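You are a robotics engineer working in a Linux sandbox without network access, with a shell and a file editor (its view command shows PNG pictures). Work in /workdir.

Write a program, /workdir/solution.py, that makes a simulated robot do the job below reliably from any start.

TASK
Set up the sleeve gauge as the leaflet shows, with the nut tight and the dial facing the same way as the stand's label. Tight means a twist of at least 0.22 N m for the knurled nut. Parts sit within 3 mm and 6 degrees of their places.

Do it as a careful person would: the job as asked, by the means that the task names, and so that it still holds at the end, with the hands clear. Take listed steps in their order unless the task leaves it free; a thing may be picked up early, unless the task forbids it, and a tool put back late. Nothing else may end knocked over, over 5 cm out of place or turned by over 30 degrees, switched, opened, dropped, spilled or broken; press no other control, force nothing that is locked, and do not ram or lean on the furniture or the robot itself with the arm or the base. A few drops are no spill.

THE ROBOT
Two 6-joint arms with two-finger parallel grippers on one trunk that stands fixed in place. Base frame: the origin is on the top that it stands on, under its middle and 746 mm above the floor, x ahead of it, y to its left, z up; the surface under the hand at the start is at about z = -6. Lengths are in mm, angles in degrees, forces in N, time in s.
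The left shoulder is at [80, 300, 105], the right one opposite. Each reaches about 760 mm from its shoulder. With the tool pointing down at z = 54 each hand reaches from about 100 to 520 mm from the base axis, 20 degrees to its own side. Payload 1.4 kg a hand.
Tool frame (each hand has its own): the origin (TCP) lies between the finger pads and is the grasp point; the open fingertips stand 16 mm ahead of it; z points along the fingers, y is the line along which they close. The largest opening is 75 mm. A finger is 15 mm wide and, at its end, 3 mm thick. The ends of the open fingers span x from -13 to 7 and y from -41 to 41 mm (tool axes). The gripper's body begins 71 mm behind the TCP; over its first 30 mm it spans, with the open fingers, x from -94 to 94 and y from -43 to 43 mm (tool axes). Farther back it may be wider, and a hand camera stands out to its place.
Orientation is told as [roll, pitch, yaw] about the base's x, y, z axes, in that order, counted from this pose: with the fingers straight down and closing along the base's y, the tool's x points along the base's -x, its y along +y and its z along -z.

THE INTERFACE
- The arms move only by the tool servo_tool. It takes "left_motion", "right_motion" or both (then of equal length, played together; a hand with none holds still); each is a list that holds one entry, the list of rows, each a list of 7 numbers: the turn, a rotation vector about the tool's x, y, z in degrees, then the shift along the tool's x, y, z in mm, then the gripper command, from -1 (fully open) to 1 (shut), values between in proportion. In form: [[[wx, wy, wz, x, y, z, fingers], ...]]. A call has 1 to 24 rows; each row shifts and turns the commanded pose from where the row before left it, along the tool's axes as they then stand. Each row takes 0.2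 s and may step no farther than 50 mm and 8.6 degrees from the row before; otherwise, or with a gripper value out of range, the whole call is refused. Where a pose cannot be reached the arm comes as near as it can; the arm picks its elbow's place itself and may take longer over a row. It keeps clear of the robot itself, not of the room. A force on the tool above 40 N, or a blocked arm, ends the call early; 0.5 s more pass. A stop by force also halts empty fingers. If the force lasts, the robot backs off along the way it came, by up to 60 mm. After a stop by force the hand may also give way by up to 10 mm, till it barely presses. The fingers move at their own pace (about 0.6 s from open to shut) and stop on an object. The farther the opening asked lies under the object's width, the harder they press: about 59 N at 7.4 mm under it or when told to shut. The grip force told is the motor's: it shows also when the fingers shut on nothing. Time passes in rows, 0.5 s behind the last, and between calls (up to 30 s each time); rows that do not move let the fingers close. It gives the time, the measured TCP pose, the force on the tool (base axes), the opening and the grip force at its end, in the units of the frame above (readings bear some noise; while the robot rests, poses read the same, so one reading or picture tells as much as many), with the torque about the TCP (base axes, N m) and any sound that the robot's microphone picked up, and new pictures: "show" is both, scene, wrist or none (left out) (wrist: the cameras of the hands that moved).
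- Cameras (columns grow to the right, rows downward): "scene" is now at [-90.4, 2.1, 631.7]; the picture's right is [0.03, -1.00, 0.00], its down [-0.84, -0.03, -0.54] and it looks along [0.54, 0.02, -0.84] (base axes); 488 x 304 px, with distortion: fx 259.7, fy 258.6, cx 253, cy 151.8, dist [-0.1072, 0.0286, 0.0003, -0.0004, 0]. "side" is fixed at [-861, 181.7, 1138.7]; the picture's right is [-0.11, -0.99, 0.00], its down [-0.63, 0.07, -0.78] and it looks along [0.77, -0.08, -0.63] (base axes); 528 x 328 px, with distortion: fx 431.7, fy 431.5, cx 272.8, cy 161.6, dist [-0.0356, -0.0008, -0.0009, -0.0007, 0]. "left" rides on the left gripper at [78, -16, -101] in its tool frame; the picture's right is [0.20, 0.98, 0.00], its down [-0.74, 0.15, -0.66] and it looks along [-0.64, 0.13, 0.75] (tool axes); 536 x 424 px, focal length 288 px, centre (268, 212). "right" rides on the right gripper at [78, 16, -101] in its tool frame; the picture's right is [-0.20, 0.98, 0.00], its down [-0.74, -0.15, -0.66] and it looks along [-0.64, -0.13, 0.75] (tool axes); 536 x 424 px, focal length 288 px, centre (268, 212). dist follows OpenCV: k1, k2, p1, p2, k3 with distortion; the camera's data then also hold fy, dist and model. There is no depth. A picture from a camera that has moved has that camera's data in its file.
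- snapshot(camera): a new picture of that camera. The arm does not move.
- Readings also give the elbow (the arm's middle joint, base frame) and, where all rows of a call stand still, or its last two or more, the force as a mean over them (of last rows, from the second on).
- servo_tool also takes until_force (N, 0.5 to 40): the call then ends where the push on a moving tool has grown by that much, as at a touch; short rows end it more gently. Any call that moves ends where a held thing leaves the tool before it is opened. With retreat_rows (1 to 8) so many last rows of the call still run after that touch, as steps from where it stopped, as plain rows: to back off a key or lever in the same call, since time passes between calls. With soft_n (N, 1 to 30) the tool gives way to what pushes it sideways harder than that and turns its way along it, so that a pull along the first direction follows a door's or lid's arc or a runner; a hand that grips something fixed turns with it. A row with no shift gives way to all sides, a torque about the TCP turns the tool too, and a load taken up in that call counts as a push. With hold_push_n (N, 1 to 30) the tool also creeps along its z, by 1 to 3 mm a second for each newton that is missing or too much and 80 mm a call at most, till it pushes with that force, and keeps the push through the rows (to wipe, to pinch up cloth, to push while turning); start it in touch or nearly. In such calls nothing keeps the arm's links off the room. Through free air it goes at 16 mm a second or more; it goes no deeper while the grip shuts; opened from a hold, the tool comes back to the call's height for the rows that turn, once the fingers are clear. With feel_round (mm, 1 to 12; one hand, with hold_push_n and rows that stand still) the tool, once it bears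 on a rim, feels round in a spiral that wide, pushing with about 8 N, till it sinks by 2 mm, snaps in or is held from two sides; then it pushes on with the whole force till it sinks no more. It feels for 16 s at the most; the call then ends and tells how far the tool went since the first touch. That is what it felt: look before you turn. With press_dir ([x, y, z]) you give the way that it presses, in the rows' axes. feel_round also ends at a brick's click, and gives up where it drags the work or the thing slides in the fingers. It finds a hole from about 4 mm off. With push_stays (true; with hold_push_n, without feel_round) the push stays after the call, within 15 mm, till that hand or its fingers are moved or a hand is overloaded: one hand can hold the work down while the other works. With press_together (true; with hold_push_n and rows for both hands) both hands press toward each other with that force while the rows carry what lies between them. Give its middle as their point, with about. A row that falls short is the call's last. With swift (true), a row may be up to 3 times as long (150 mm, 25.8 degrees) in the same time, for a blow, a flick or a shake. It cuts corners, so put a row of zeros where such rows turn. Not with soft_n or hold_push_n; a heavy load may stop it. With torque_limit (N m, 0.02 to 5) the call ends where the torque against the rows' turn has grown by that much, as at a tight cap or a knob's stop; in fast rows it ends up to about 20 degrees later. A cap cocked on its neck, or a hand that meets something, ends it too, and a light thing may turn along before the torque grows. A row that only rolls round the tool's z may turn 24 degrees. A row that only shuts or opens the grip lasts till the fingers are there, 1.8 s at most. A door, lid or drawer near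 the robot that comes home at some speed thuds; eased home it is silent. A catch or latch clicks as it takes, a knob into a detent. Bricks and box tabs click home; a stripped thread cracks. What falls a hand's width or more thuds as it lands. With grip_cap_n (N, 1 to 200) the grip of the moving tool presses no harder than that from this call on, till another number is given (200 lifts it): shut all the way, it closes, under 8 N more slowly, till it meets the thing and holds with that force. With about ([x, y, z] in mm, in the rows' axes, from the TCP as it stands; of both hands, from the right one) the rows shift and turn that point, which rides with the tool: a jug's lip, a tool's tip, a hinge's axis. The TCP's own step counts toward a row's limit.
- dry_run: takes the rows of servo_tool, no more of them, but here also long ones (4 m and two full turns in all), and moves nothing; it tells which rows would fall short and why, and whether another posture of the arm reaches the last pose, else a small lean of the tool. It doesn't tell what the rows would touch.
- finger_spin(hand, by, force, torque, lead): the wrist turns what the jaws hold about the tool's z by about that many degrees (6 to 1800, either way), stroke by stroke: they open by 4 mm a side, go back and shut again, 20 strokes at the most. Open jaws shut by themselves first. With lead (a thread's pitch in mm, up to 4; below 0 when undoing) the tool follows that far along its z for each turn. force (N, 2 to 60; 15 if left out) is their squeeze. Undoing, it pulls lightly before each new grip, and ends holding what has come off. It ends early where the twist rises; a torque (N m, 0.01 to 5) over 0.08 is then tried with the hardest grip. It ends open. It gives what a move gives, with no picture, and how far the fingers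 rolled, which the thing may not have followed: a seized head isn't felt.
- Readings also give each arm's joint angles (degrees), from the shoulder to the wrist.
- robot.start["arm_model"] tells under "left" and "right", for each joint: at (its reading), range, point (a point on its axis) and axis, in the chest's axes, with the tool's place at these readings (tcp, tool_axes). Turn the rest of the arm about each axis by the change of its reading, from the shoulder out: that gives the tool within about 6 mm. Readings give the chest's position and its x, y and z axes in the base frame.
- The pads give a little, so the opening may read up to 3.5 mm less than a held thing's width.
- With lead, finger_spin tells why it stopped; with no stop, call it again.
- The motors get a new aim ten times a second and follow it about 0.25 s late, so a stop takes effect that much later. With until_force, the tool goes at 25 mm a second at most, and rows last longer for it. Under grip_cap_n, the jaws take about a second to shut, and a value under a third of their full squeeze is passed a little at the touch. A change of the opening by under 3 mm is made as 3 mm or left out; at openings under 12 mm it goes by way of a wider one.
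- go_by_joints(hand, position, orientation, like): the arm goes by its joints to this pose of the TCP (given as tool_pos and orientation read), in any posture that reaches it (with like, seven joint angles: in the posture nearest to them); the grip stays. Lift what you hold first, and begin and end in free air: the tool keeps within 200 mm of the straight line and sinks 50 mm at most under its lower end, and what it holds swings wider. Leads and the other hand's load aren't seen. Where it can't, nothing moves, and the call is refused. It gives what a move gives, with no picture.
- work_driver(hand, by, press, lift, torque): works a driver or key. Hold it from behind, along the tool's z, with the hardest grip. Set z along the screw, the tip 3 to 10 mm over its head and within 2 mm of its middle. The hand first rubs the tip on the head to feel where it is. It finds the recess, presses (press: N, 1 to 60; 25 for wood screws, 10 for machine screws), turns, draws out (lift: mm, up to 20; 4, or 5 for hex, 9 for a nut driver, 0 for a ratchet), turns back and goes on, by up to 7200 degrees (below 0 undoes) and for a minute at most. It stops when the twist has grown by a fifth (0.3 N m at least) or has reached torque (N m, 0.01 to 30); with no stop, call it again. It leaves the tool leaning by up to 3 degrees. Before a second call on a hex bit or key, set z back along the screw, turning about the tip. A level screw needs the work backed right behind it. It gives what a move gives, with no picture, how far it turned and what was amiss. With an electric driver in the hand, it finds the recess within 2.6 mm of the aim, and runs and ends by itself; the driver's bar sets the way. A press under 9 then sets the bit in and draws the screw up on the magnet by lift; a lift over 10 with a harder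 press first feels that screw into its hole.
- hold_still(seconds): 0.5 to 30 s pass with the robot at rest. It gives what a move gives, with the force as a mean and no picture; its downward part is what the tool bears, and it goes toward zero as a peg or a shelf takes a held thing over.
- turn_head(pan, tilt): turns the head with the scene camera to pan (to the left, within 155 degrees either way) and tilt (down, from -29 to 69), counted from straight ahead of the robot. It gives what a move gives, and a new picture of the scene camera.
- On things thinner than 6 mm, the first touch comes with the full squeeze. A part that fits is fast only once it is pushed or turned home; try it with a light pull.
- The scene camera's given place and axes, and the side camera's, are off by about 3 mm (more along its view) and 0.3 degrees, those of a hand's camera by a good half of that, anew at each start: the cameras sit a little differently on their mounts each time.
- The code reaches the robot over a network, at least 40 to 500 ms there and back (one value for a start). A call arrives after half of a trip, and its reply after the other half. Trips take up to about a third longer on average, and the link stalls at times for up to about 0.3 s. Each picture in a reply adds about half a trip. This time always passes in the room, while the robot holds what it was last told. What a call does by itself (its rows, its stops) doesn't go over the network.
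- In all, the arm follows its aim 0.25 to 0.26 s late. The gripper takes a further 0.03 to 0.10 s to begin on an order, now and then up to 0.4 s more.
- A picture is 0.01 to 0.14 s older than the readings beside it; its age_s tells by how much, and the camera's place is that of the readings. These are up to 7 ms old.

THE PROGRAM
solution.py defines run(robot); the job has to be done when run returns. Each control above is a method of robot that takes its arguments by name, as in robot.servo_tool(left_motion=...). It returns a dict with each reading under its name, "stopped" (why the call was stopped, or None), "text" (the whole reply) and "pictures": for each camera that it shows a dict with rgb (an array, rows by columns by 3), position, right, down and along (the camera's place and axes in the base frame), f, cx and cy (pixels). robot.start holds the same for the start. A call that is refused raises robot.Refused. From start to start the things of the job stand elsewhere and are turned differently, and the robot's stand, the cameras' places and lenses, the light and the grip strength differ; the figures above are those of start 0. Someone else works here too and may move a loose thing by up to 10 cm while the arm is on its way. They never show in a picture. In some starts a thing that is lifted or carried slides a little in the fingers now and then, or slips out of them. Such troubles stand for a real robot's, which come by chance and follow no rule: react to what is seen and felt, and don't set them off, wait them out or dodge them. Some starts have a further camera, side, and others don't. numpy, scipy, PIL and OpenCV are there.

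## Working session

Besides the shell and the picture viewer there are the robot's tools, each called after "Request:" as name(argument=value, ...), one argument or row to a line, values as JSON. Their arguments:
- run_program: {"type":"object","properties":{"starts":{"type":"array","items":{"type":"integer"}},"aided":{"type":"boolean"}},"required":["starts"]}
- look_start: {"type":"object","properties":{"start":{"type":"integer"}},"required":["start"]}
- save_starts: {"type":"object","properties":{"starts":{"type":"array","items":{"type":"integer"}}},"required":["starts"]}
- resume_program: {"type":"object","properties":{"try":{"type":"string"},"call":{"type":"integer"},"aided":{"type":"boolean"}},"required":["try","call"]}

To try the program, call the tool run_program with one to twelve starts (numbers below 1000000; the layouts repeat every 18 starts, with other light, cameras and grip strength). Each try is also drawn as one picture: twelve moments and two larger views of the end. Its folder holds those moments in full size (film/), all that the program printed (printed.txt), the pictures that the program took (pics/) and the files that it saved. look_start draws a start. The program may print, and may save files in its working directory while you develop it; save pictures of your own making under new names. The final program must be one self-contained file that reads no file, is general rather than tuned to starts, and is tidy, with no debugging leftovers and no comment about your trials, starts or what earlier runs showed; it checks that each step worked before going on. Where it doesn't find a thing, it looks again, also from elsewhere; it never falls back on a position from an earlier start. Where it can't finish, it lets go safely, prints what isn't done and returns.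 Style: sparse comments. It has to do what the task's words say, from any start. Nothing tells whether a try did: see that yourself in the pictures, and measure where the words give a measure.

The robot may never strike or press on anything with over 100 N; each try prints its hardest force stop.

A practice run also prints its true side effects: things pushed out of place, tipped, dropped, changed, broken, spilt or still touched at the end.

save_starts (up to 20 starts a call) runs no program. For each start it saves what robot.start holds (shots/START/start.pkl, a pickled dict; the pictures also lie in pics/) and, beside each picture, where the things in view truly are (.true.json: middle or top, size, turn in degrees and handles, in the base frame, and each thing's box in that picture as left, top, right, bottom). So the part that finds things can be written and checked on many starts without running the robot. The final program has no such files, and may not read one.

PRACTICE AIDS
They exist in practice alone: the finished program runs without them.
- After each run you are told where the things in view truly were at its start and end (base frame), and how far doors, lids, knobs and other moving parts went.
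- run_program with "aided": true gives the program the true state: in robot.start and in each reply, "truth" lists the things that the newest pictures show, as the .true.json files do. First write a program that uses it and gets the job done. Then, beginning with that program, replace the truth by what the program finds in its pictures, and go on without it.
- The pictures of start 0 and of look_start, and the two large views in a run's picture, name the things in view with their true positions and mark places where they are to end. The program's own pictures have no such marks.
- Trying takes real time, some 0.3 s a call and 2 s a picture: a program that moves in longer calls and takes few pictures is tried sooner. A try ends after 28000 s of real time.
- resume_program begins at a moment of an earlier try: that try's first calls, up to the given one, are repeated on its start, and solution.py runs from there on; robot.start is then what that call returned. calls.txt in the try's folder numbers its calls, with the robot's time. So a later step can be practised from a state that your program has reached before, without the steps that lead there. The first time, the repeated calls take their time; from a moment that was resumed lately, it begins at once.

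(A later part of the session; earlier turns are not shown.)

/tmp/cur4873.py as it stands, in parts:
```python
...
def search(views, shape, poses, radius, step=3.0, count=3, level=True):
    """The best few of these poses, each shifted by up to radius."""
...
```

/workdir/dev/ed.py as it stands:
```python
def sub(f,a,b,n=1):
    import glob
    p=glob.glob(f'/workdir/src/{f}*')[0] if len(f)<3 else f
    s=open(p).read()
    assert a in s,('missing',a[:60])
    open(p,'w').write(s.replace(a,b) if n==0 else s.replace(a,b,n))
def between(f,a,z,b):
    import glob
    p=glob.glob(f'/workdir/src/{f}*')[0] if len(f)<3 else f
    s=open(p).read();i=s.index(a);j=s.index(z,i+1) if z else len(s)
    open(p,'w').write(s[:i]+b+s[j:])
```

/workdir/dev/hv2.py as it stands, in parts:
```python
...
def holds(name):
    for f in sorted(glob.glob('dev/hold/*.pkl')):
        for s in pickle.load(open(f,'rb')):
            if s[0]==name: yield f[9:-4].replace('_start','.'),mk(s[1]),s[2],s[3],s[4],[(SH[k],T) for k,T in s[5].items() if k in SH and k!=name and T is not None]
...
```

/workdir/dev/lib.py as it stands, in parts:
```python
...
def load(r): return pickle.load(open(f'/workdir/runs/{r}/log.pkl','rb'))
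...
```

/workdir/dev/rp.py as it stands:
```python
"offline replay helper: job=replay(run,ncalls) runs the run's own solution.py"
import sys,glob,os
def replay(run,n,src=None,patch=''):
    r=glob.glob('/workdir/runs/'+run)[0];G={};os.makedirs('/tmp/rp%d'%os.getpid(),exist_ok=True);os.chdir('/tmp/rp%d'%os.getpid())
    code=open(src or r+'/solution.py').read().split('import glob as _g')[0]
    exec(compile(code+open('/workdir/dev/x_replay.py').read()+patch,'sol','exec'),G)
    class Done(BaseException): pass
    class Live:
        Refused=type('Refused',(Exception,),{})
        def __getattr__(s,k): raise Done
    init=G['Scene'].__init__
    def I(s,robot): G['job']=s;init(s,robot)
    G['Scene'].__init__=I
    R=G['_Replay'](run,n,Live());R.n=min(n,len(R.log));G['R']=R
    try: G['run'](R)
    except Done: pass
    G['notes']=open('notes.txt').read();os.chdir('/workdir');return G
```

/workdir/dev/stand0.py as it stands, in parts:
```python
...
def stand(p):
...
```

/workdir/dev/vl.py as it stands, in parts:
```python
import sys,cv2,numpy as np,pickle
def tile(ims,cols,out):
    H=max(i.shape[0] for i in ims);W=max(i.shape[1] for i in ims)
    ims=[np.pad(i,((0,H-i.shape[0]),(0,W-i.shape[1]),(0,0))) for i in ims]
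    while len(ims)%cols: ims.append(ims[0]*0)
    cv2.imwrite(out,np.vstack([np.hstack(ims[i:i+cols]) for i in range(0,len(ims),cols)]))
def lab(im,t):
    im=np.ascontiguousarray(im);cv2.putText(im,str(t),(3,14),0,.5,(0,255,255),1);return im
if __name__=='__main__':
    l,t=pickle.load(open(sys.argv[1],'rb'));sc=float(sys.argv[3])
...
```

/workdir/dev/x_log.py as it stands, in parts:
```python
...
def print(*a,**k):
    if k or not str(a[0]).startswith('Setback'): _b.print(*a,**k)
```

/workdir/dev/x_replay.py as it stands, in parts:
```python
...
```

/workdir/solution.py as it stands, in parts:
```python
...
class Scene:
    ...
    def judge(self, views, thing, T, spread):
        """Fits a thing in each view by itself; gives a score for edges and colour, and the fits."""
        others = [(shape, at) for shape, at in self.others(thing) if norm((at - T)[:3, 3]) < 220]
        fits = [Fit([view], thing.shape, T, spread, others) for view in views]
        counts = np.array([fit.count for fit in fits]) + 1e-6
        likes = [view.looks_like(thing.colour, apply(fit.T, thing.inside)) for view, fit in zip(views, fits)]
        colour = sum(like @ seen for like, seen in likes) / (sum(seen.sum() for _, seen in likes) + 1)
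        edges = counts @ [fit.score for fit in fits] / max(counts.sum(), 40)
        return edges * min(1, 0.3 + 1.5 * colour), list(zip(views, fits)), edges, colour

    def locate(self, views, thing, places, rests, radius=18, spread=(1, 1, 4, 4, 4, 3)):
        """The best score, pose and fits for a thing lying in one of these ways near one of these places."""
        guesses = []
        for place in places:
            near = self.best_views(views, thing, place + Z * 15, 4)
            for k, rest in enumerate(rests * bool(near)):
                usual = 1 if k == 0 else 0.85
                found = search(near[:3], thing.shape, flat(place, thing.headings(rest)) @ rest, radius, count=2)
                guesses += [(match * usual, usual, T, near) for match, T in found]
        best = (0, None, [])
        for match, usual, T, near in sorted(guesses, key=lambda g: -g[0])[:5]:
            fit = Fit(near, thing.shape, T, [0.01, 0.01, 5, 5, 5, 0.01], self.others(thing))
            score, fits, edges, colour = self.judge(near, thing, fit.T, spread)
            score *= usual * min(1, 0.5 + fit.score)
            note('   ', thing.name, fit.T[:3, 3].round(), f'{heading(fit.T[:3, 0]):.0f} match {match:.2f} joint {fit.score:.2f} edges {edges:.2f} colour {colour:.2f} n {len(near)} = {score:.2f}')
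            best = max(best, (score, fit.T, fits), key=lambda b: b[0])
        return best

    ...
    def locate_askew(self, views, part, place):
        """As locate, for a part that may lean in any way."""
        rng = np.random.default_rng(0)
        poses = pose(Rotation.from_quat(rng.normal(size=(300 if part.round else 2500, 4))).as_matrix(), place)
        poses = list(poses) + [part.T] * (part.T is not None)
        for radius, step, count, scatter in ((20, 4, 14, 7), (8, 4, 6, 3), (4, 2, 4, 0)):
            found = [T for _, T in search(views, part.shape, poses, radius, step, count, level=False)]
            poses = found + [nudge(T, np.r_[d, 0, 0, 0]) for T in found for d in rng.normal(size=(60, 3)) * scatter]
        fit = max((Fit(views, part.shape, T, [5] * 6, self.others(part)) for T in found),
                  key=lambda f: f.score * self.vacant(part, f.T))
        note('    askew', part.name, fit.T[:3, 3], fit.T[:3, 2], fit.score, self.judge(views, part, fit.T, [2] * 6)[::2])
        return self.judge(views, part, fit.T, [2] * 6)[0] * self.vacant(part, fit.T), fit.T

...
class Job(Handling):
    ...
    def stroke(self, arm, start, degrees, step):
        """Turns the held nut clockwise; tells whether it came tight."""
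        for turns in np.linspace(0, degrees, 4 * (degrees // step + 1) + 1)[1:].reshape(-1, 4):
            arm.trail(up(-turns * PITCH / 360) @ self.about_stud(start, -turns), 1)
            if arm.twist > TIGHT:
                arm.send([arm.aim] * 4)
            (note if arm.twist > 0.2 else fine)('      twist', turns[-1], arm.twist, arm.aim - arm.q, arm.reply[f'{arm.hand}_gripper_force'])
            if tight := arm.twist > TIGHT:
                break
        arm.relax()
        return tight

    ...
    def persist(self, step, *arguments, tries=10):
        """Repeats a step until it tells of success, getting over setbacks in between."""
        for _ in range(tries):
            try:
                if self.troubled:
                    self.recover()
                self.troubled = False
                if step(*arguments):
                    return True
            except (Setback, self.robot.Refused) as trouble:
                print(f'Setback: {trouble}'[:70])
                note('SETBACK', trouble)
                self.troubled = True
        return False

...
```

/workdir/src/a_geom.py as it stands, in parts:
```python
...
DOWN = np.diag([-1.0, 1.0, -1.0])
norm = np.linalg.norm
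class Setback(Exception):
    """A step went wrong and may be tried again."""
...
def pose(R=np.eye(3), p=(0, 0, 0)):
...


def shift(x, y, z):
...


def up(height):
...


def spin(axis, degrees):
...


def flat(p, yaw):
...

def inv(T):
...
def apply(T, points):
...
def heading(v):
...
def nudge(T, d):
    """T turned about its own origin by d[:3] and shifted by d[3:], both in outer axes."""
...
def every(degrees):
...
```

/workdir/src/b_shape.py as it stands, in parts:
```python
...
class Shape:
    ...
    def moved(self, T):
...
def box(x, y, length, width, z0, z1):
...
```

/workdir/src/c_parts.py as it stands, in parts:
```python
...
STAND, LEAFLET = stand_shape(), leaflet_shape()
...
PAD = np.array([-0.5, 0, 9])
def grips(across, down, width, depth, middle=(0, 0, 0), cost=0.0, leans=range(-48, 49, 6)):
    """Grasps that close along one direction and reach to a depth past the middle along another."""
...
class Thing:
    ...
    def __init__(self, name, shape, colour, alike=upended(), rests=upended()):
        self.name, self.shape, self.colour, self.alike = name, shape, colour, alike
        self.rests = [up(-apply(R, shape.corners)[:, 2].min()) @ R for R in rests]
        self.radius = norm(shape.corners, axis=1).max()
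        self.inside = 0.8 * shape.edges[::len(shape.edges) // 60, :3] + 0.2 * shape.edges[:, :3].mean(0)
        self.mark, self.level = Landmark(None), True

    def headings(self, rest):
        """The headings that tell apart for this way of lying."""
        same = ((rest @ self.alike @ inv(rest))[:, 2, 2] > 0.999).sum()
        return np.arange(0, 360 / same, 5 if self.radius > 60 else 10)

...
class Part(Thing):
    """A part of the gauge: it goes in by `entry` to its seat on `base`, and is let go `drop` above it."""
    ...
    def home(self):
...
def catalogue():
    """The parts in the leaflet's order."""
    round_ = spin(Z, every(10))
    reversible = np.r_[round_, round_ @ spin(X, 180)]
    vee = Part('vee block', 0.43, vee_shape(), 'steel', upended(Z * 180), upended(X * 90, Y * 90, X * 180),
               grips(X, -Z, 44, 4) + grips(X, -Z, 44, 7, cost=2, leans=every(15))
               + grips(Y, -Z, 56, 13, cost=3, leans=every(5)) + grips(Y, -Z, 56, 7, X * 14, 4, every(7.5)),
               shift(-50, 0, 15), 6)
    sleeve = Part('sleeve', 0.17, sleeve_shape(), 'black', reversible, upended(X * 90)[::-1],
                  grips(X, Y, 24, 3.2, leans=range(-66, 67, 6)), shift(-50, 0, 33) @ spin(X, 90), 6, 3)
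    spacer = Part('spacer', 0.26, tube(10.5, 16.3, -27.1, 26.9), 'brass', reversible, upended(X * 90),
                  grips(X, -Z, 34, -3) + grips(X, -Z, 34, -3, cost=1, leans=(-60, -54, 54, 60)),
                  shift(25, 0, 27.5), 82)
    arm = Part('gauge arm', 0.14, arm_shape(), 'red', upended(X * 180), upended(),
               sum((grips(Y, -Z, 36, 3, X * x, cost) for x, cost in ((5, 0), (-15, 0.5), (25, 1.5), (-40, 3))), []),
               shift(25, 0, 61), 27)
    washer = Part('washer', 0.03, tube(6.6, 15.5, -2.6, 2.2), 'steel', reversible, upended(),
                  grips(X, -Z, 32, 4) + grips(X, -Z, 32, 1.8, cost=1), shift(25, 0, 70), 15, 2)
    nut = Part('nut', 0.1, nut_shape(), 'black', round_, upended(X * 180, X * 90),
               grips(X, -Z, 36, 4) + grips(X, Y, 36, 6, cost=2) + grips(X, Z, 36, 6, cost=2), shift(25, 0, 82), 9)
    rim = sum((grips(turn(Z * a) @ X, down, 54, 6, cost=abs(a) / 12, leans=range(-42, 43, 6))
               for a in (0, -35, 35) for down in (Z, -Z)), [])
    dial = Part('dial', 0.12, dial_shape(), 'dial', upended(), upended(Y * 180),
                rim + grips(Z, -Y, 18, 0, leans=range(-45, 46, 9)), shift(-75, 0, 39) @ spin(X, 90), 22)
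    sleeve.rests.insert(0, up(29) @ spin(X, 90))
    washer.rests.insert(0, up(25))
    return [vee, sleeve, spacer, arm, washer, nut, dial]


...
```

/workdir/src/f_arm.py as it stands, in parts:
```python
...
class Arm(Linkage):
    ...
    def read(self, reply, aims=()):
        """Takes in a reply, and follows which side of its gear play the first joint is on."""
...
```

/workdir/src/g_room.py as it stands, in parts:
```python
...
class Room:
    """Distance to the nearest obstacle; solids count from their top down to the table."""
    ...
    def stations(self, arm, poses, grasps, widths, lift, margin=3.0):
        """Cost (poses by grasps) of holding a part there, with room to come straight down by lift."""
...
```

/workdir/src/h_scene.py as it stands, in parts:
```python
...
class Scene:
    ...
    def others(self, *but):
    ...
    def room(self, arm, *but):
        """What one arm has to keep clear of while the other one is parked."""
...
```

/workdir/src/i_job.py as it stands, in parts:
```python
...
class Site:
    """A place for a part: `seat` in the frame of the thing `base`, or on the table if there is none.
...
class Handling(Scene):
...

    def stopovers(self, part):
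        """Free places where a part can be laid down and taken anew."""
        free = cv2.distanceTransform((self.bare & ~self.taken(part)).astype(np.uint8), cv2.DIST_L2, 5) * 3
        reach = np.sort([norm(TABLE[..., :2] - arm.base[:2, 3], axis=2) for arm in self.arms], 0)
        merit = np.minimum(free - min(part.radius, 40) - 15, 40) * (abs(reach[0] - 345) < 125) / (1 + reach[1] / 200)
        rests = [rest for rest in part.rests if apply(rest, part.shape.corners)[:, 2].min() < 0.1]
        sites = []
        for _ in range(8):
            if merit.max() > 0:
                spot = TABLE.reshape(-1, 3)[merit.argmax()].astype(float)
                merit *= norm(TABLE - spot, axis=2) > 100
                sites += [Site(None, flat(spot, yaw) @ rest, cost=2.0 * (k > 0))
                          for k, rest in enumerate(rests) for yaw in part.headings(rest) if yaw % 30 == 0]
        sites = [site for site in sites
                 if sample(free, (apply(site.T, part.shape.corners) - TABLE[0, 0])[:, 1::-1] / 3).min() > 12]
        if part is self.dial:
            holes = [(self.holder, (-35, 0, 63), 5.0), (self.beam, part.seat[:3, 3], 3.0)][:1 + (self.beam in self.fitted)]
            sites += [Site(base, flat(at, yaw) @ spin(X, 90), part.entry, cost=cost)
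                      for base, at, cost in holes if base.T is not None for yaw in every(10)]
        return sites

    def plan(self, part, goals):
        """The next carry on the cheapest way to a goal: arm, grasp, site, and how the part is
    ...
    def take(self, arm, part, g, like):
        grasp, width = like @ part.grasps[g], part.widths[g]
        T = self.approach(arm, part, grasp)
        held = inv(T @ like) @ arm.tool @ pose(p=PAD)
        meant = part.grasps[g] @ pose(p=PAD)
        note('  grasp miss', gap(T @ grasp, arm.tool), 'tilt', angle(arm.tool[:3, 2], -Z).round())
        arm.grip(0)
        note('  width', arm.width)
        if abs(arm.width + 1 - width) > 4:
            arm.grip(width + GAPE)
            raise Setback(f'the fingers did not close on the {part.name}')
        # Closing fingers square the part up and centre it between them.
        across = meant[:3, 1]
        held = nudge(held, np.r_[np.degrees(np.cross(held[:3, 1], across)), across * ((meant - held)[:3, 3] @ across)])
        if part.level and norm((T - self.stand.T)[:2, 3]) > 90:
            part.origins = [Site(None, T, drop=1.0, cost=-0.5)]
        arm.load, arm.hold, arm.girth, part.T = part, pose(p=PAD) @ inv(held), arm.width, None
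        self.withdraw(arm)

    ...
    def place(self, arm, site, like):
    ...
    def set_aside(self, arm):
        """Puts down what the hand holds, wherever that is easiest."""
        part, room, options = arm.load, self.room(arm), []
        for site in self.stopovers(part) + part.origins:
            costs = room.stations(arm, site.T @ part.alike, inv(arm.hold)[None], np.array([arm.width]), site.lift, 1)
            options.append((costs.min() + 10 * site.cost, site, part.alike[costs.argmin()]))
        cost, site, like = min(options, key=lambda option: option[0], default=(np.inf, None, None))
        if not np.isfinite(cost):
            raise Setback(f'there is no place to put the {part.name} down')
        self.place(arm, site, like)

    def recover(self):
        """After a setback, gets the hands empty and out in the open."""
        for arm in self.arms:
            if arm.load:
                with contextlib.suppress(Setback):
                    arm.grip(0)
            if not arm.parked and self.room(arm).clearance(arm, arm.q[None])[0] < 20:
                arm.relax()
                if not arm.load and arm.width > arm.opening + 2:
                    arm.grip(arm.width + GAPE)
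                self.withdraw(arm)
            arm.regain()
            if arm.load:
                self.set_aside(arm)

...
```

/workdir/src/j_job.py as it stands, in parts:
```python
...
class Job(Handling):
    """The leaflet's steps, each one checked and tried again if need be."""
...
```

View /workdir/v/a.png

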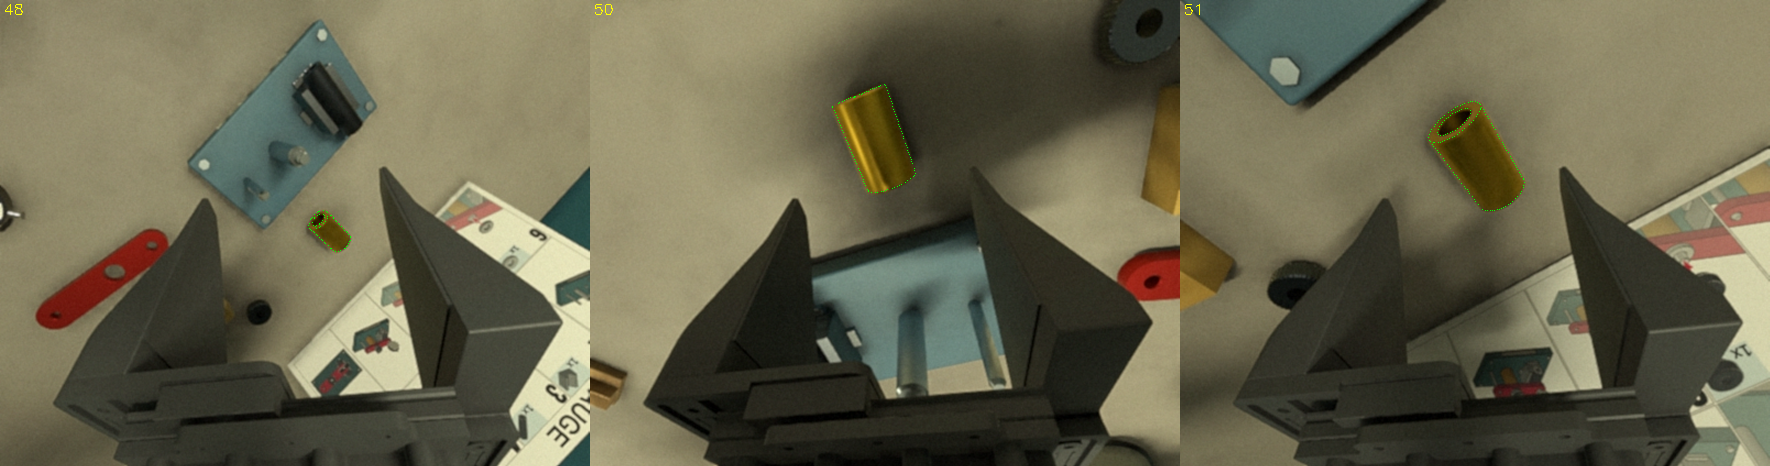

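```bash
cd /workdir && export OMP_NUM_THREADS=1; cat dev/lib.py; cat dev/p5.py dev/p6.py | head -60; sed -n '/^class Linkage/,/^class Landmark/p' src/e_rig.py; sed -n '/^LINKS/,$p' src/a_geom.py
```

```text
import sys,pickle,glob,time,os
sys.path[:0]=['/workdir/dev']
for _f in sorted(glob.glob('/workdir/src/*.py')): exec(compile(open(_f).read(),_f,'exec'))
from vl import tile,lab
np.set_printoptions(precision=2,suppress=True,linewidth=170)
def campose(p): return pose(np.array([p['right'],p['down'],p['along']]).T,p['position'])
def load(r): return pickle.load(open(f'/workdir/runs/{r}/log.pkl','rb'))
def gn(res,p,n=6,c=3):
    p=np.array(p,float)
    for it in range(n):
        r=res(p)
        if it<3: J=np.array([(res(p+1e-3*e)-r)*1e3 for e in np.eye(len(p))]).T
        w=1/np.sqrt(1+(r/c)**2) if it>1 else np.ones(len(r))
        p=p-np.linalg.solve(J.T@(J*w[:,None]),J.T@(w*r))
    r=res(p);return p,(c*c*(np.sqrt(1+(r/c)**2)-1)).sum()
from p1 import *
pp,PP=pickle.load(open('dev/pp2.pkl','rb'));cal=pickle.load(open('dev/pp3.pkl','rb'));L={r:load(r)[0] for r in('005_start17','005_start8')}
def dial(g):
    s=lathe((0,g.z0),(g.rb,g.z0),(g.r,g.zb),(g.r,g.h),(g.rf,g.hf),(0,g.hf),tones=(-1,-1,-1,-1,1,0))
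    s+=lathe((0,26),(g.r1,26),(g.r1,g.z1),(g.r2,g.z1),(g.r2,g.z2),(g.r3,g.z3),(g.r3,g.z4),(0,g.z4)).moved(shift(0,0,g.o)@spin(X,90))
    return s+lathe((0,27),(g.r4,27),(g.r4,g.z5),(0,g.z5)).moved(shift(0,0,g.o)@spin(X,-90))
tb=lambda g:tube(g.b,g.r,g.z0,g.z1)
M={'dial gauge':(dial,dict(z0=-9,zb=-7.5,h=8.5,hf=9,rb=24.5,r=26.5,rf=24.5,r1=7.5,z1=33,r2=3.7,z2=48,r3=1.7,z3=50,z4=55,r4=2.5,z5=35,o=0),'o hf z0'),
'knurled nut':(tb,dict(b=6.2,r=17.5,z0=-7,z1=9),''),'thick washer':(tb,dict(b=6.6,r=15.5,z0=-2,z1=2.7),'z0'),'brass spacer':(tb,dict(b=10.5,r=16.35,z0=-27,z1=27),'')}
ims=[]
for n,(b,P,fix) in M.items():
    ks=[k for k,(m,T) in pp.items() if m==n and k!=('005_start17',42)];VT=[]
    for r,i in ks:
        v=mkview(L[r][i]);T=cal[r][0][i]@inv(v.T)@pp[r,i][1];v.T=cal[r][0][i];c=cal[r][1][n][:3,3].copy();c[2]={'dial gauge':9,'knurled nut':9,'thick washer':25,'brass spacer':27.5}[n]
        T=flat(c,heading(T[:3,0]))@spin(X,180*(T[2,2]<0));VT.append((v,T))
    print(n);bundle(b,P,[],VT,[4,3,2],prior=[.2,.2,1,.3,.3,.3]);bundle(b,P,[k for k in P if k not in fix.split()],VT,[1.5,1.5,1.2,1,1,.8,.8],prior=[.1,.1,1,.15,.15,.15])
    sh=b(G(P))
    for v,T in VT[1::4] if n!='dial gauge' else VT[:9]:
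        u=v.trace(sh,T)[1];c=(u.min(0)+u.max(0))/2;r=(u.max(0)-u.min(0)).max()/2+8;s=160/r
        im=cv2.warpAffine(v.rgb[:,:,::-1].astype(np.uint8),np.array([[s,0,160-s*c[0]],[0,s,160-s*c[1]]]),(320,320),flags=cv2.INTER_CUBIC)
        for p in u: cv2.circle(im,tuple(np.rint((p-c)*s+160).astype(int)),1,(0,255,0),-1)
        ims.append(im)
tile(ims,6,'v/a.png')
exec(open('dev/lib.py').read())
def note(*a): print(*a)
L,st,_=load('021_start13');D=pickle.load(open('dev/s13.pkl','rb'))
class Rb: start=st
job=Job(Rb)
for a,(e,b) in zip(job.arms,D): a.error=e
for t,T in zip(job.things,D[2]): t.T=T
job.bare=np.ones(TABLE.shape[:2],bool);job.fixed=Room(STAND.moved(job.stand.T).solids,within=job.body)
for p in (job.beam,job.nut,job.spacer):
    if p is job.spacer: p.T=shift(636,161,27);job.leaflet.T=None
    t=time.time();arm,g,site,A,B=job.plan(p,Site(job.stand,p.seat,p.entry));print(time.time()-t,arm.posture(p.T@A@p.grasps[g]),(p.T@A@p.grasps[g])[:3,3])
t=time.time();job.nut.T=shift(300,-200,9)@spin(X,180);job.plan(job.nut,Site(job.stand,job.nut.seat,2));print(time.time()-t)
class Linkage:
    """One arm's kinematics with the errors that its readings do not show."""

    OFFSET, SHIFT, SAG, PLAY = slice(0, 6), slice(6, 9), slice(9, 15), 15
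    LEAN, HEIGHT, MOUNT = slice(16, 18), 18, slice(19, 25)
    SPREAD = np.r_[1, 1, 1, 3, 2, 3, [30] * 3, 0.01, 0.1, 0.15, 0.3, 0.3, 0.1, 0.1, 0.3, 0.5, 7, [0.25] * 3, [2] * 3]
    WORKING = np.array([0, 25, -10, -15, 0, 0.0])

    def __init__(self, hand, start):
        model = start['arm_model'][hand]
        self.hand, self.out = hand, 1 if hand == 'left' else -1
        self.base = pose(p=np.r_[model['point'][0][:2], 0] + start['chest position'])
        self.sign = np.array([-self.out, 1, 1, 1, self.out, self.out])
        self.limits = np.sort((np.array(model['range'])[REAL_JOINTS].T - ZERO) * self.sign, 0)
        self.mount = inv(self.reported(start)) @ camera_pose(start['pictures'][hand])
        self.expected, self.spread = np.zeros(len(self.SPREAD)), self.SPREAD.copy()
        self.expected[[self.SAG.start + 4, self.PLAY, self.HEIGHT]] = 0.5, -0.1, 4
        self.error = self.expected.copy()

    def reported(self, reply):
        roll, pitch, yaw = reply[f'{self.hand}_orientation']
        return pose(turn(Z * yaw) @ turn(Y * pitch) @ turn(X * roll) @ DOWN, reply[f'{self.hand}_tool_pos'])

    @property
    def footing(self):
        return nudge(self.base, np.r_[self.error[self.LEAN], 0, 0, 0, self.error[self.HEIGHT]])

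    @property
    def camera(self):
        return nudge(self.mount, self.error[self.MOUNT])

    @property
    def prior(self):
        """Precision of the expected errors; offsets and shift nearly cancel at the fingertips."""
        frames = chain(self.base, self.WORKING)
        tip = self.influence(frames, 0, 0, frames[-1][:3, 3])[3:]
        tip[:, self.SHIFT.stop:] = 0
        return np.diag(self.spread ** -2.0) + tip.T @ tip / 16

    def check_mount(self, picture):
        """Finds how the camera sits from the outline of the open fingers."""
        view = View(picture)
        view.T = self.mount
        fit = Fit([view], FINGERS, np.eye(4), [0.1, 0.1, 0.1, 2, 2, 2], reach=14)
        if fit.score > 0.5:
            self.error[self.MOUNT] = self.expected[self.MOUNT] = gap(self.mount, inv(fit.T) @ self.mount)
            self.spread[self.MOUNT] = 0.15, 0.15, 0.15, 0.4, 0.3, 0.5

    def levers(self, q, point=(-44, 0, -90)):
        """The lever of a weight on the hand about each joint, in decimetres."""
        *joints, tool = chain(self.base, q)
        hand = (tool @ [*point, 1])[..., :3]
        return np.stack([np.cross(hand - F[..., :3, 3], F[..., :3, :3] @ axis)[..., 2]
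                         for F, axis in zip(joints, AXES)], -1) / 100

    def slack(self, q, side):
        return self.error[self.OFFSET] + self.error[self.SAG] * self.levers(q) + np.eye(6)[0] * side * self.error[self.PLAY]

    def share(self, frames):
        """How much of the shift holds: it fades where it would bend the elbow by over ten degrees."""
        upper, fore = ((frames[k + 1] - frames[k])[..., :3, 3] for k in (1, 2))
        bend = np.degrees(abs((upper + fore) @ self.error[self.SHIFT]) / norm(np.cross(upper, fore), axis=-1))
        return 10 / np.fmax(bend, 10)[..., None]

    def frames(self, q, side=0):
        frames = chain(self.footing, q + self.slack(q, side))
        return pose(p=self.share(frames) * self.error[self.SHIFT]) @ frames

    def joints(self, tool, side=0):
        share = 0
        for _ in range(7):
            q = joints_for(self.footing, pose(p=-share * self.error[self.SHIFT]) @ tool)
            share, before = np.where(np.isnan(q[..., :1]), share / 2, self.share(chain(self.base, q))), share
            if np.allclose(share, before, atol=0.003):
                break
        return q - self.slack(q - self.error[self.OFFSET], side)

    def reach(self, tool):
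        """The posture for a pose, and the room that the joints have there, as read and truly."""
        q = self.joints(tool)
        return q, np.minimum(self.room(q), self.room(joints_for(self.footing, tool)) + 2)

    def room(self, q):
        """Degrees left to the nearest joint limit."""
        return np.nan_to_num(np.minimum(q - self.limits[0], self.limits[1] - q).min(-1), nan=-99)

    def influence(self, frames, levers, side, point):
        """How each error nudges a pose at this point that rides with the camera."""
        def about(axes, origins):
            return np.c_[axes, np.radians(np.cross(axes, point - origins))].T
        tool = frames[-1]
        joints = about([F[:3, :3] @ axis for F, axis in zip(frames, AXES)], np.array(frames)[:6, :3, 3])
        slide, share = np.eye(6)[:, 3:], self.share(frames)
        lost = np.outer(self.error[self.SHIFT], (frames[3] - frames[1])[:3, 3])
        kept = np.eye(3) if share == 1 else share * (np.eye(3) - lost / lost.trace())
        return np.c_[joints, slide @ kept, joints * levers, joints[:, 0] * side,
                     about([X, Y], self.base[:3, 3]), slide[:, 2],
                     about(tool[:3, :3].T, (tool @ self.mount)[:3, 3]), slide @ tool[:3, :3]]


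class Landmark:
LINKS = np.array([[0, 0, 0], [20, 0, 0], [0, 0, 264], [245, 0, 60], [0, 0, -74], [0, 0, 0]], float)
AXES = np.array([Z, Y, Y, Y, X, Z])
FLANGE = pose(DOWN, (-44, 0, -166.3))
ZERO = np.array([0, 0, 90, 90, 90, 0.0])
REAL_JOINTS = [0, 1, 3, 4, 5, 6]


def chain(base, q):
    """Frames of the six joints and of the tool."""
    frames = [base]
    for link, axis, value in zip(LINKS, AXES, np.moveaxis(np.asarray(q, float), -1, 0)):
        T = spin(axis, value)
        T[..., :3, 3] = link
        frames.append(frames[-1] @ T)
    return frames[1:] + [frames[-1] @ FLANGE]


def joints_for(base, T):
    """Joint angles, elbow up, for tool poses; NaN where they are too far."""
    W = inv(base) @ T @ inv(FLANGE)
    w = W[..., :3, 3]
    q1 = heading(w)
    R = spin(Z, -q1) @ W
    pitch = np.arctan2(R[..., 0, 2], R[..., 2, 2])
    q5 = -np.arcsin(np.clip(R[..., 1, 2], -1, 1))
    q6 = np.arctan2(R[..., 1, 0], R[..., 1, 1])
    upper, fore, wrist = norm(LINKS[2:5], axis=1)
    x = np.hypot(w[..., 0], w[..., 1]) - LINKS[1, 0] + wrist * np.sin(pitch)
    z = w[..., 2] + wrist * np.cos(pitch)
    c = (x * x + z * z - upper ** 2 - fore ** 2) / (2 * upper * fore)
    bend = np.arccos(np.where(abs(c) < 1, c, np.nan))
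    q2 = np.arctan2(x, z) - np.arctan2(fore * np.sin(bend), upper + fore * c)
    q3 = bend - np.arctan2(LINKS[3, 0], LINKS[3, 2])
    return np.stack([q1, *np.degrees([q2, q3, pitch - q2 - q3, q5, q6])], -1)
```

```bash
cd /workdir && export OMP_NUM_THREADS=1; mkdir -p dev/state; cat > dev/ss.py <<'E'
"ss.py RUN..: saves the scene as known after the survey -> dev/state/RUN.pkl"
import sys,re,pickle;sys.path.insert(0,'dev')
from rp import *
for r in sys.argv[1:]:
    n=int(re.search(r'\[(\d+)/\d+\] == vee',open(f'runs/{r}/notes.txt').read())[1])
    G=replay(r,n);j=G['job'];st=dict(j.robot.start)
    pickle.dump((st,[a.error for a in j.arms],[t.T for t in j.things],j.bare),open(f'dev/state/{r}.pkl','wb'))
E
(python dev/ss.py 029_start{42,43,44,45,46,50} 027_start{47,48} & python dev/ss.py 028_start{36,37,38,39,40,41} 027_start{49,52}; wait) 2>&1 | tail; ls dev/state | wc -l
cat > dev/mc.py <<'E'
"mc.py N part-index..: planner on random dropped poses"
exec(open('dev/lib.py').read())
NOTES=[]
def note(*a): NOTES.append(' '.join(map(str,a)))
fine=note
def scene(f):
    st,E,TT,bare=pickle.load(open(f,'rb'))
    job=Job(type('R',(),dict(start=st)))
    for a,e in zip(job.arms,E): a.error=e;a.q=a.aim=a.berth
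    for t,T in zip(job.things,TT): t.T=T
    job.bare=bare;job.fixed=Room(STAND.moved(job.stand.T).solids+(LEAFLET + box(0, 336, 1600, 400, 0, 600)).moved(job.leaflet.T).solids,within=job.body)
    return job
def dropped(job,p,rng,T0,scatter):
    rests=[r for r in p.rests if apply(r,p.shape.corners)[:,2].min()<.1]
    while 1:
        k=rng.integers(len(rests));t=rng.uniform()**2
        at=(T0[:3,3]*(1-t)+t*p.home[:3,3]+rng.normal(size=3)*scatter)*[1,1,0];T=flat(at,rng.uniform(0,360))@rests[k]
        loc=apply(inv(job.stand.T),at);on=abs(loc[0])<100 and abs(loc[1])<55
        if on: T=up(22)@T
        pts=apply(T,np.r_[p.shape.edges[:,:3],p.inside*.5])
        if not any(s.holds(apply(inv(A),pts)).any() for s,A in job.others(p)+[(job.feet,np.eye(4))]): return T,k,on
if __name__=='__main__':
  N=int(sys.argv[1])
  for i in map(int,sys.argv[2:]):
    res={};t0=time.time()
    for n,f in enumerate(sorted(glob.glob('dev/state/*.pkl'))):
        job=scene(f);p=job.parts[i];rng=np.random.default_rng(n)
        for b in job.parts[:i]: b.T=b.home;job.fitted.append(b)
        T0=p.T
        for _ in range(N):
            p.T,k,on=dropped(job,p,rng,T0,70 if i in(1,2,5) else 35)
            goal=Site(p.base,p.seat,p.entry,p.drop) if i!=5 else Site(job.stand,up(p.entry)@p.seat,2)
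            ok=job.plan(p,[goal]);c=float(NOTES[-1].split('cost ')[1].split()[0]) if ok else np.inf
            res.setdefault((int(k),bool(on)),[]).append(c)
            if not ok:
                near=min((norm(apply(t.T,t.shape.edges[:,:3])[:,None,:2]-apply(p.T,p.shape.corners)[:,:2],axis=2).min().round(),t.name) for t in job.things if t is not p and t.T is not None)
                if os.environ.get('V'): print('  no',f[10:-4],k,on,p.T[:3,3].round(),round(heading(p.T[:3,2])),'reach',min(norm((p.T-a.base)[:2,3]) for a in job.arms).round(),near[0],near[1])
    print(p.name,{k:f'{np.isinf(v).sum()}/{len(v)} med {np.median(v):.0f}' for k,v in sorted(res.items())},f'{time.time()-t0:.0f}s',flush=True)
E
(V=1 python dev/mc.py 4 2 1 > /tmp/m1 & python dev/mc.py 4 0 3 4 5 6 > /tmp/m2; wait); cat /tmp/m1 /tmp/m2
```

```text
Shell command timed out.
Tool interaction exceeded 880.0 seconds.
```

```bash

```

```text
(no output)
```

```bash
cd /workdir; ps aux --sort=-%cpu | head -5 | cut -c1-200; ls dev/state | wc -l; cat /tmp/m1 /tmp/m2; free -m
```

```text
USER       PID %CPU %MEM    VSZ   RSS TTY      STAT START   TIME COMMAND
root        51  2.6  0.0      0     0 ?        S    00:04  11:33 [kswapd0]
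root         1  0.5  0.3  67404 13076 ?        S<Ll 00:04   2:22 /process_api --firecracker-init --addr 0.0.0.0:2024 --max-ws-buffer-size 32768 --block-local-connections --log-vsock-port 5002 --contro
root      8903  0.1  0.0      0     0 ?        I    06:50   0:02 [kworker/0:1-virtio_vsock]
12
               total        used        free      shared  buff/cache   available
Mem:            3984         269        3808          13          61        3715
Swap:              0           0           0cat: /tmp/m1: No such file or directory
cat: /tmp/m2: No such file or directory
```

```bash
cd /workdir && export OMP_NUM_THREADS=1; ls dev/state; ls dev/mc.py; cat > dev/mc.py <<'E'
"mc.py N part-index..: planner on random dropped poses"
exec(open('dev/lib.py').read())
NOTES=[]
def note(*a): NOTES.append(' '.join(map(str,a)))
fine=note
def scene(f):
    st,E,TT,bare=pickle.load(open(f,'rb'))
    job=Job(type('R',(),dict(start=st)))
    for a,e in zip(job.arms,E): a.error=e;a.q=a.aim=a.berth
    for t,T in zip(job.things,TT): t.T=T
    job.bare=bare;job.fixed=Room(STAND.moved(job.stand.T).solids+(LEAFLET + box(0, 336, 1600, 400, 0, 600)).moved(job.leaflet.T).solids,within=job.body)
    return job
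def dropped(job,p,rng,T0,scatter):
    rests=[r for r in p.rests if apply(r,p.shape.corners)[:,2].min()<.1]
    while 1:
        k=rng.integers(len(rests));t=rng.uniform()**2
        at=(T0[:3,3]*(1-t)+t*p.home[:3,3]+rng.normal(size=3)*scatter)*[1,1,0];T=flat(at,rng.uniform(0,360))@rests[k]
        loc=apply(inv(job.stand.T),at);on=abs(loc[0])<100 and abs(loc[1])<55
        if on: T=up(22)@T
        pts=apply(T,np.r_[p.shape.edges[:,:3],p.inside*.5])
        if not any(s.holds(apply(inv(A),pts)).any() for s,A in job.others(p)+[(job.feet,np.eye(4))]): return T,k,on
if __name__=='__main__':
  N=int(sys.argv[1]);import gc
  for i in map(int,sys.argv[2:]):
    res={};t0=time.time()
    for n,f in enumerate(sorted(glob.glob('dev/state/*.pkl'))):
        gc.collect();job=scene(f);p=job.parts[i];rng=np.random.default_rng(n)
        for b in job.parts[:i]: b.T=b.home;job.fitted.append(b)
        T0=p.T
        for _ in range(N):
            p.T,k,on=dropped(job,p,rng,T0,70 if i in(1,2,5) else 35)
            goal=Site(p.base,p.seat,p.entry,p.drop) if i!=5 else Site(job.stand,up(p.entry)@p.seat,2)
            ok=job.plan(p,[goal]);c=float(NOTES[-1].split('cost ')[1].split()[0]) if ok else np.inf
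            res.setdefault((int(k),bool(on)),[]).append(c)
            if not ok:
                near=min((norm(apply(t.T,t.shape.edges[::4,:3])[:,None,:2]-apply(p.T,p.shape.corners[::2])[:,:2],axis=2).min().round(),t.name) for t in job.things if t is not p and t.T is not None)
                if os.environ.get('V'): print('  no',f[10:-4],k,on,p.T[:3,3].round(),round(heading(p.T[:3,2])),'reach',min(norm((p.T-a.base)[:2,3]) for a in job.arms).round(),near[0],near[1])
    print(p.name,{k:f'{np.isinf(v).sum()}/{len(v)} med {np.median(v):.0f}' for k,v in sorted(res.items())},f'{time.time()-t0:.0f}s',flush=True)
E
(V=1 timeout 500 python dev/mc.py 4 2 1 > /tmp/m1 2>&1 & timeout 500 python dev/mc.py 4 0 3 4 5 6 > /tmp/m2 2>&1; wait); cat /tmp/m1 /tmp/m2
```

```text
028_start36.pkl
028_start37.pkl
028_start38.pkl
028_start39.pkl
028_start40.pkl
028_start41.pkl
029_start42.pkl
029_start43.pkl
029_start44.pkl
029_start45.pkl
029_start46.pkl
029_start50.pkl
  no 028_start38 1 False [168. -30.  16.] 172 reach 291.0 35.0 stand
  no 028_start39 1 False [436.  -9.  16.] -172 reach 475.0 23.0 dial
  no 029_start46 1 False [438.  28.  16.] -153 reach 465.0 42.0 stand
spacer {(0, False): '0/18 med 5', (0, True): '0/3 med 5', (1, False): '3/24 med 11', (1, True): '0/3 med 10'} 26s
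sleeve {(0, False): '0/17 med 5', (1, False): '0/29 med 10', (1, True): '0/2 med 10'} 19s
vee block {(0, False): '0/9 med 5', (0, True): '0/1 med 10', (1, False): '0/11 med 17', (2, False): '0/8 med 18', (2, True): '0/3 med 20', (3, False): '0/12 med 24', (3, True): '0/4 med 24'} 146s
gauge arm {(0, False): '0/48 med 6'} 20s
washer {(0, False): '0/43 med 7', (0, True): '1/5 med 7'} 24s
nut {(0, False): '0/12 med 5', (1, False): '0/10 med 26', (1, True): '0/1 med 36', (2, False): '0/22 med 13', (2, True): '1/3 med 12'} 85s
dial {(0, False): '0/21 med 15', (1, False): '0/23 med 25', (1, True): '1/4 med 23'} 126sls: cannot access 'dev/mc.py': No such file or directory
```

```bash
cd /workdir && export OMP_NUM_THREADS=1; python - <<'E'
import sys;sys.path.insert(0,'dev')
from ed import *
sub('c',"""                  grips(X, Y, 24, 3.2, leans=range(-66, 67, 6)), shift(-50, 0, 33) @ spin(X, 90), 6, 3)""",
"""                  grips(X, Y, 24, 3.2, leans=range(-66, 67, 6)) + grips(X, Y, 24, 3.2, X * 12, 6, few),
                  shift(-50, 0, 33) @ spin(X, 90), 6, 3)""")
sub('c',"""    sleeve = Part('sleeve',""","""    # In an off-centre grasp one finger wedges a round part off whatever it has rolled against.
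    sleeve = Part('sleeve',""")
sub('c',"""leans=(-60, -54, 54, 60)),
""","""leans=(-60, -54, 54, 60))
                  + grips(X, Y, 34, 5, cost=2, leans=few) + grips(X, Y, 34, 5, X * 13, 6, few),
""")
sub('c',"""    round_ = spin(Z, every(10))
""","""    round_, few = spin(Z, every(10)), range(-36, 37, 9)
""")
sub('c',"""grips(X, Z, 36, 6, cost=2), shift(25, 0, 82), 9)""","""grips(X, Z, 36, 6, cost=2)
               + grips(Z, Y, 18, 0, cost=6, leans=few), shift(25, 0, 82), 9)""")
sub('i',"""        meant = part.grasps[g] @ pose(p=PAD)
""","")
sub('i',"""        across = meant[:3, 1]
        held = nudge(held, np.r_[np.degrees(np.cross(held[:3, 1], across)), across * ((meant - held)[:3, 3] @ across)])""",
"""        across = part.grasps[g][:3, 1]
        held = nudge(held, np.r_[np.degrees(np.cross(held[:3, 1], across)), -across * (held[:3, 3] @ across)])""")
s=open('dev/mc.py').read()
s=s.replace("""        if not any(s.holds(apply(inv(A),pts)).any() for s,A in job.others(p)+[(job.feet,np.eye(4))]): return T,k,on
""","""        hit=lambda d:any(s.holds(apply(inv(A),pts+d)).any() for s,A in job.others(p)+[(job.feet,np.eye(4))])
        if hit(0): continue
        if not os.environ.get('ROLL'): return T,k,on
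        if abs(T[2,2])>.5 or on: continue
        d=np.cross(T[:3,2],Z)
        for a in range(0,120,2):
            if hit(d*(a+2.5)): return pose(p=d*a)@T,k,on
""")
open('dev/mc.py','w').write(s)
E
(V=1 timeout 500 python dev/mc.py 12 2 1 > /tmp/m1 2>&1 & ROLL=1 V=1 timeout 500 python dev/mc.py 4 1 2 5 > /tmp/m2 2>&1; wait); cat /tmp/m1 /tmp/m2
```

```text
spacer {(0, False): '0/56 med 5', (0, True): '0/8 med 5', (1, False): '0/70 med 11', (1, True): '0/10 med 12'} 102s
  no 028_start40 0 False [132. 226.  12.] -64 reach 104.0 14.0 sleeve rest
sleeve {(0, False): '1/53 med 5', (1, False): '0/87 med 10', (1, True): '0/4 med 10'} 60s
  no 028_start37 0 False [295. 239.  12.] -34 reach 243.0 25.0 spacer
  no 028_start40 0 False [130. 225.  12.] -64 reach 103.0 16.0 sleeve rest
  no 029_start44 0 False [ 77. 427.  12.] 20 reach 128.0 84.0 sleeve rest
  no 029_start45 0 False [133. 280.  12.] -120 reach 75.0 137.0 sleeve rest
sleeve {(0, False): '4/48 med 7'} 72s
  no 029_start45 1 False [120. 194.  16.] -124 reach 122.0 131.0 sleeve rest
spacer {(1, False): '1/48 med 13'} 110s
  no 028_start36 2 False [121. 245.  18.] -121 reach 82.0 120.0 stand
  no 028_start36 2 False [34. -0. 18.] -47 reach 301.0 197.0 stand
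nut {(2, False): '2/48 med 18'} 280s
```

```bash
cd /workdir && export OMP_NUM_THREADS=1; cat > dev/mv.py <<'E'
"mv.py RUNPREFIX..: things that moved while far from both hands"
import pickle,sys,glob,numpy as np,re
for pre in sys.argv[1:]:
  for r in sorted(glob.glob(f'runs/{pre}_start*')):
    L=pickle.load(open(r+'/log.pkl','rb'))[0];last={};notes=open(r+'/notes.txt').read()
    stage=[(int(a),b) for a,b in re.findall(r'\[(\d+)/\d+\] == (.*)',notes)];held=[int(a) for a in re.findall(r'\[(\d+)/\d+\] +width',notes)]
    for i,(n,k,c) in enumerate(L):
        for t in c.get('truth',[]):
            p=np.array(t['centre'])
            if t['name'] in last:
                j,q=last[t['name']]
                if np.linalg.norm(p-q)>12 and abs(p[2]-q[2])<3 and not any(max(L[m][2].get('left_gripper_force',0),L[m][2].get('right_gripper_force',0))>5 for m in range(j,i+1)):
                    print(r[5:],t['name'],j+1,i+1,q,p-q,'stage',[b for a,b in stage if a<=i][-1:])
            last[t['name']]=(i,p)
E
timeout 500 python dev/mv.py 024 025 026 027 028 029; grep -h -o "SETBACK.\{0,60\}" runs/02[4-9]_start*/notes.txt | sed 's/row [0-9]*//; s/left\b/X/; s/right/X/g' | sort | uniq -c | sort -rn
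```

```text
024_start8 knurled nut 428 429 [167.   6.   5.] [21. 47.  0.] stage ['nut']
024_start9 dial gauge 682 683 [ 173. -101.    2.] [-26. -37.   0.] stage ['dial']
024_start9 dial gauge 683 684 [ 147. -138.    2.] [-20. -31.   0.] stage ['dial']
025_start22 knurled nut 355 356 [ 315. -313.    0.] [-75.  51.   0.] stage ['nut']
026_start29 vee block 74 75 [465. 389.   7.] [41. 42.  0.] stage ['vee block']
026_start29 vee block 75 76 [506. 431.   7.] [29. 30.  0.] stage ['vee block']
026_start33 gauge arm 246 247 [ 171. -113.    4.] [ 29. -81.   0.] stage ['gauge arm']
027_start52 knurled nut 529 530 [189.   4.   2.] [-38. -33.   0.] stage ['nut']
027_start52 knurled nut 530 531 [151. -29.   2.] [-10.  -9.   0.] stage ['nut']
     14 SETBACK the X arm fell short
     11 SETBACK the X arm stopped in  (left hand): the held thing l
      9 SETBACK the spacer cannot be taken where it lies
      2 SETBACK the vee block cannot be taken where it lies
      2 SETBACK the X arm stopped in  (X hand): the held thing
      1 SETBACK the nut has been moved
      1 SETBACK the gauge arm has been moved
```

```bash
cd /workdir && export OMP_NUM_THREADS=1; cat dev/b dev/s; python - <<'E'
import sys;sys.path.insert(0,'dev')
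from ed import *
sub('c',"""        self.rests = [up(-apply(R, shape.corners)[:, 2].min()) @ R for R in rests]
""","""        self.rests = [self.resting(R) for R in rests]
""")
sub('c',"""    def headings(self, rest):""","""    def resting(self, turned):
        return up(-apply(turned, self.shape.corners)[:, 2].min()) @ turned

    def headings(self, rest):""")
sub('i',"def stopovers(self, part):","def stopovers(self, part, rests=()):")
sub('i',"rests = [rest for rest in part.rests if apply(rest, part.shape.corners)[:, 2].min() < 0.1]","rests = rests or [rest for rest in part.rests if np.allclose(rest, part.resting(rest))]")
between('i',"        part, room, options = arm.load, self.room(arm), []","    def recover(self):",'''        part, room, grasp = arm.load, self.room(arm), inv(arm.hold)[None]
        hanging = part.resting(pose(DOWN @ arm.hold[:3, :3]))
        for sites in (self.stopovers(part) + part.origins, self.stopovers(part, [hanging])):
            costs = np.array([room.stations(arm, site.T @ part.alike, grasp, np.array([arm.width]), site.lift, 1)[:, 0]
                              + 10 * site.cost for site in sites])
            if np.isfinite(costs).any():
                n, k = np.unravel_index(costs.argmin(), costs.shape)
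                return self.place(arm, sites[n], part.alike[k])
        raise Setback(f'there is no place to put the {part.name} down')

''')
E
sed -n '/def set_aside/,/def withdraw/p' src/i_job.py; grep -n "note\b\|fine(" src/*.py | wc -l; sed -n 1,75p src/a_geom.py
```

```text
cat /workdir/src/*.py /workdir/dev/x_log.py ${1:+/workdir/dev/$1.py} > /workdir/solution.py
python /workdir/dev/j.py $1; for r in /workdir/runs/$1*; do /workdir/dev/n ${r##*/} | grep -E "SETBACK|pull" | sed "s/^/${r##*start} /; s/SETBACK the //; s/arm stopped in row.*: the held.*/slip/; s/\(pull [^ ]* [^ ]*\).*/\1/" | cut -c1-90; done | tr '\n' ';'; date
    def set_aside(self, arm):
        """Puts down what the hand holds, wherever that is easiest."""
        part, room, grasp = arm.load, self.room(arm), inv(arm.hold)[None]
        hanging = part.resting(pose(DOWN @ arm.hold[:3, :3]))
        for sites in (self.stopovers(part) + part.origins, self.stopovers(part, [hanging])):
            costs = np.array([room.stations(arm, site.T @ part.alike, grasp, np.array([arm.width]), site.lift, 1)[:, 0]
                              + 10 * site.cost for site in sites])
            if np.isfinite(costs).any():
                n, k = np.unravel_index(costs.argmin(), costs.shape)
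                return self.place(arm, sites[n], part.alike[k])
        raise Setback(f'there is no place to put the {part.name} down')

    def recover(self):
        """After a setback, gets the hands empty and out in the open."""
        for arm in self.arms:
            if arm.load:
                with contextlib.suppress(Setback):
                    arm.grip(0)
            if not arm.parked and self.room(arm).clearance(arm, arm.q[None])[0] < 20:
                arm.relax()
                if not arm.load and arm.width > arm.opening + 2:
                    arm.grip(arm.width + GAPE)
                self.withdraw(arm)
            arm.regain()
            if arm.load:
                self.set_aside(arm)

    def withdraw(self, arm):
22
"""Sets up the sleeve gauge: vee block, sleeve, spacer, arm, washer, nut, dial.

Parts are found and measured by fitting edge models to the hand cameras' pictures, and the same
sightings calibrate the arms. World frame: the base's, with z = 0 on the table. Units: mm, degrees.
"""
import contextlib
import functools
import itertools
import re

import cv2
import numpy as np
from scipy import ndimage
from scipy.linalg import block_diag
from scipy.spatial import ConvexHull
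from scipy.spatial.transform import Rotation

X, Y, Z = np.eye(3)
DOWN = np.diag([-1.0, 1.0, -1.0])
norm = np.linalg.norm


class Setback(Exception):
    """A step went wrong and may be tried again."""


class OutOfReach(Setback):
    """No hand can get at a part."""


# ---------------------------------------------------------------- geometry

def unit(v):
    v = np.asarray(v, float)
    return v / (norm(v, axis=-1, keepdims=True) + 1e-12)


def turn(degrees):
    return cv2.Rodrigues(np.radians(np.asarray(degrees, float)))[0]


def turn_of(R):
    return np.degrees(cv2.Rodrigues(np.ascontiguousarray(R[:3, :3]))[0].ravel())


def pose(R=np.eye(3), p=(0, 0, 0)):
    T = np.zeros(np.broadcast_shapes(np.shape(R)[:-2], np.shape(p)[:-1]) + (4, 4))
    T[..., :3, :3], T[..., :3, 3], T[..., 3, 3] = R, p, 1
    return T


def shift(x, y, z):
    return pose(p=(x, y, z))


def up(height):
    return pose(p=np.multiply.outer(height, Z))


def spin(axis, degrees):
    a, K = np.radians(degrees)[..., None, None], np.cross(np.eye(3), axis)
    return pose(np.eye(3) + np.sin(a) * K + (1 - np.cos(a)) * (K @ K))


def flat(p, yaw):
    return pose(p=p) @ spin(Z, yaw)


def inv(T):
    return np.linalg.inv(T)


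def apply(T, points):
    return np.asarray(points, float) @ T[..., :3, :3].swapaxes(-1, -2) + (
        T[:3, 3] if T.ndim == 2 else T[..., None, :3, 3])
```

```bash
cd /workdir && export OMP_NUM_THREADS=1; python - <<'E'
import sys;sys.path.insert(0,'dev')
from ed import *
sub('h',"list(zip(views, fits)), edges, colour","list(zip(views, fits))")
sub('h',"score, fits, edges, colour = self.judge","score, fits = self.judge")
sub('h',"match {match:.2f} joint {fit.score:.2f} edges {edges:.2f} colour {colour:.2f} n","match joint {fit.score:.2f} n")
sub('h',"for match, usual, T, near in sorted(","for _, usual, T, near in sorted(")
sub('h',"[2] * 6)[::2])","[2] * 6)[0])")
sub('j',"(note if arm.twist > 0.2 else fine)(","fine(")
sub('j',"""except (Setback, self.robot.Refused) as trouble:
                print(f'Setback: {trouble}'[:70])
                note('SETBACK', trouble)""","""except (Setback, self.robot.Refused, ValueError) as trouble:
                print('Setback:', trouble)
                note('SETBACK', trouble, *[traceback.format_exc()] * (not isinstance(trouble, Setback)))""")
E
cat > dev/final.py <<'E'
"builds the final solution.py: the sources without their logging statements"
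import ast,glob,re
src=''.join(open(f).read() for f in sorted(glob.glob('/workdir/src/*.py')));drop=set()
for n in ast.walk(ast.parse(src)):
    if isinstance(n,ast.Expr) and isinstance(n.value,ast.Call) and getattr(n.value.func,'id','') in('note','fine'): drop|=set(range(n.lineno,n.end_lineno+1))
out=''.join(l for i,l in enumerate(src.splitlines(True),1) if i not in drop)
assert not re.search(r'\b(note|fine|truth|open)\(',out);compile(out,'s','exec');open('/workdir/solution.py','w').write(out);print(out.count('\n'),'lines; longest',max(map(len,out.split('\n'))))
E
python dev/final.py; python -m pyflakes solution.py; dev/b; python -c "import solution"; rm -f notes.txt
```

```text
1884 lines; longest 132
python3.13: No module named pyflakes
```

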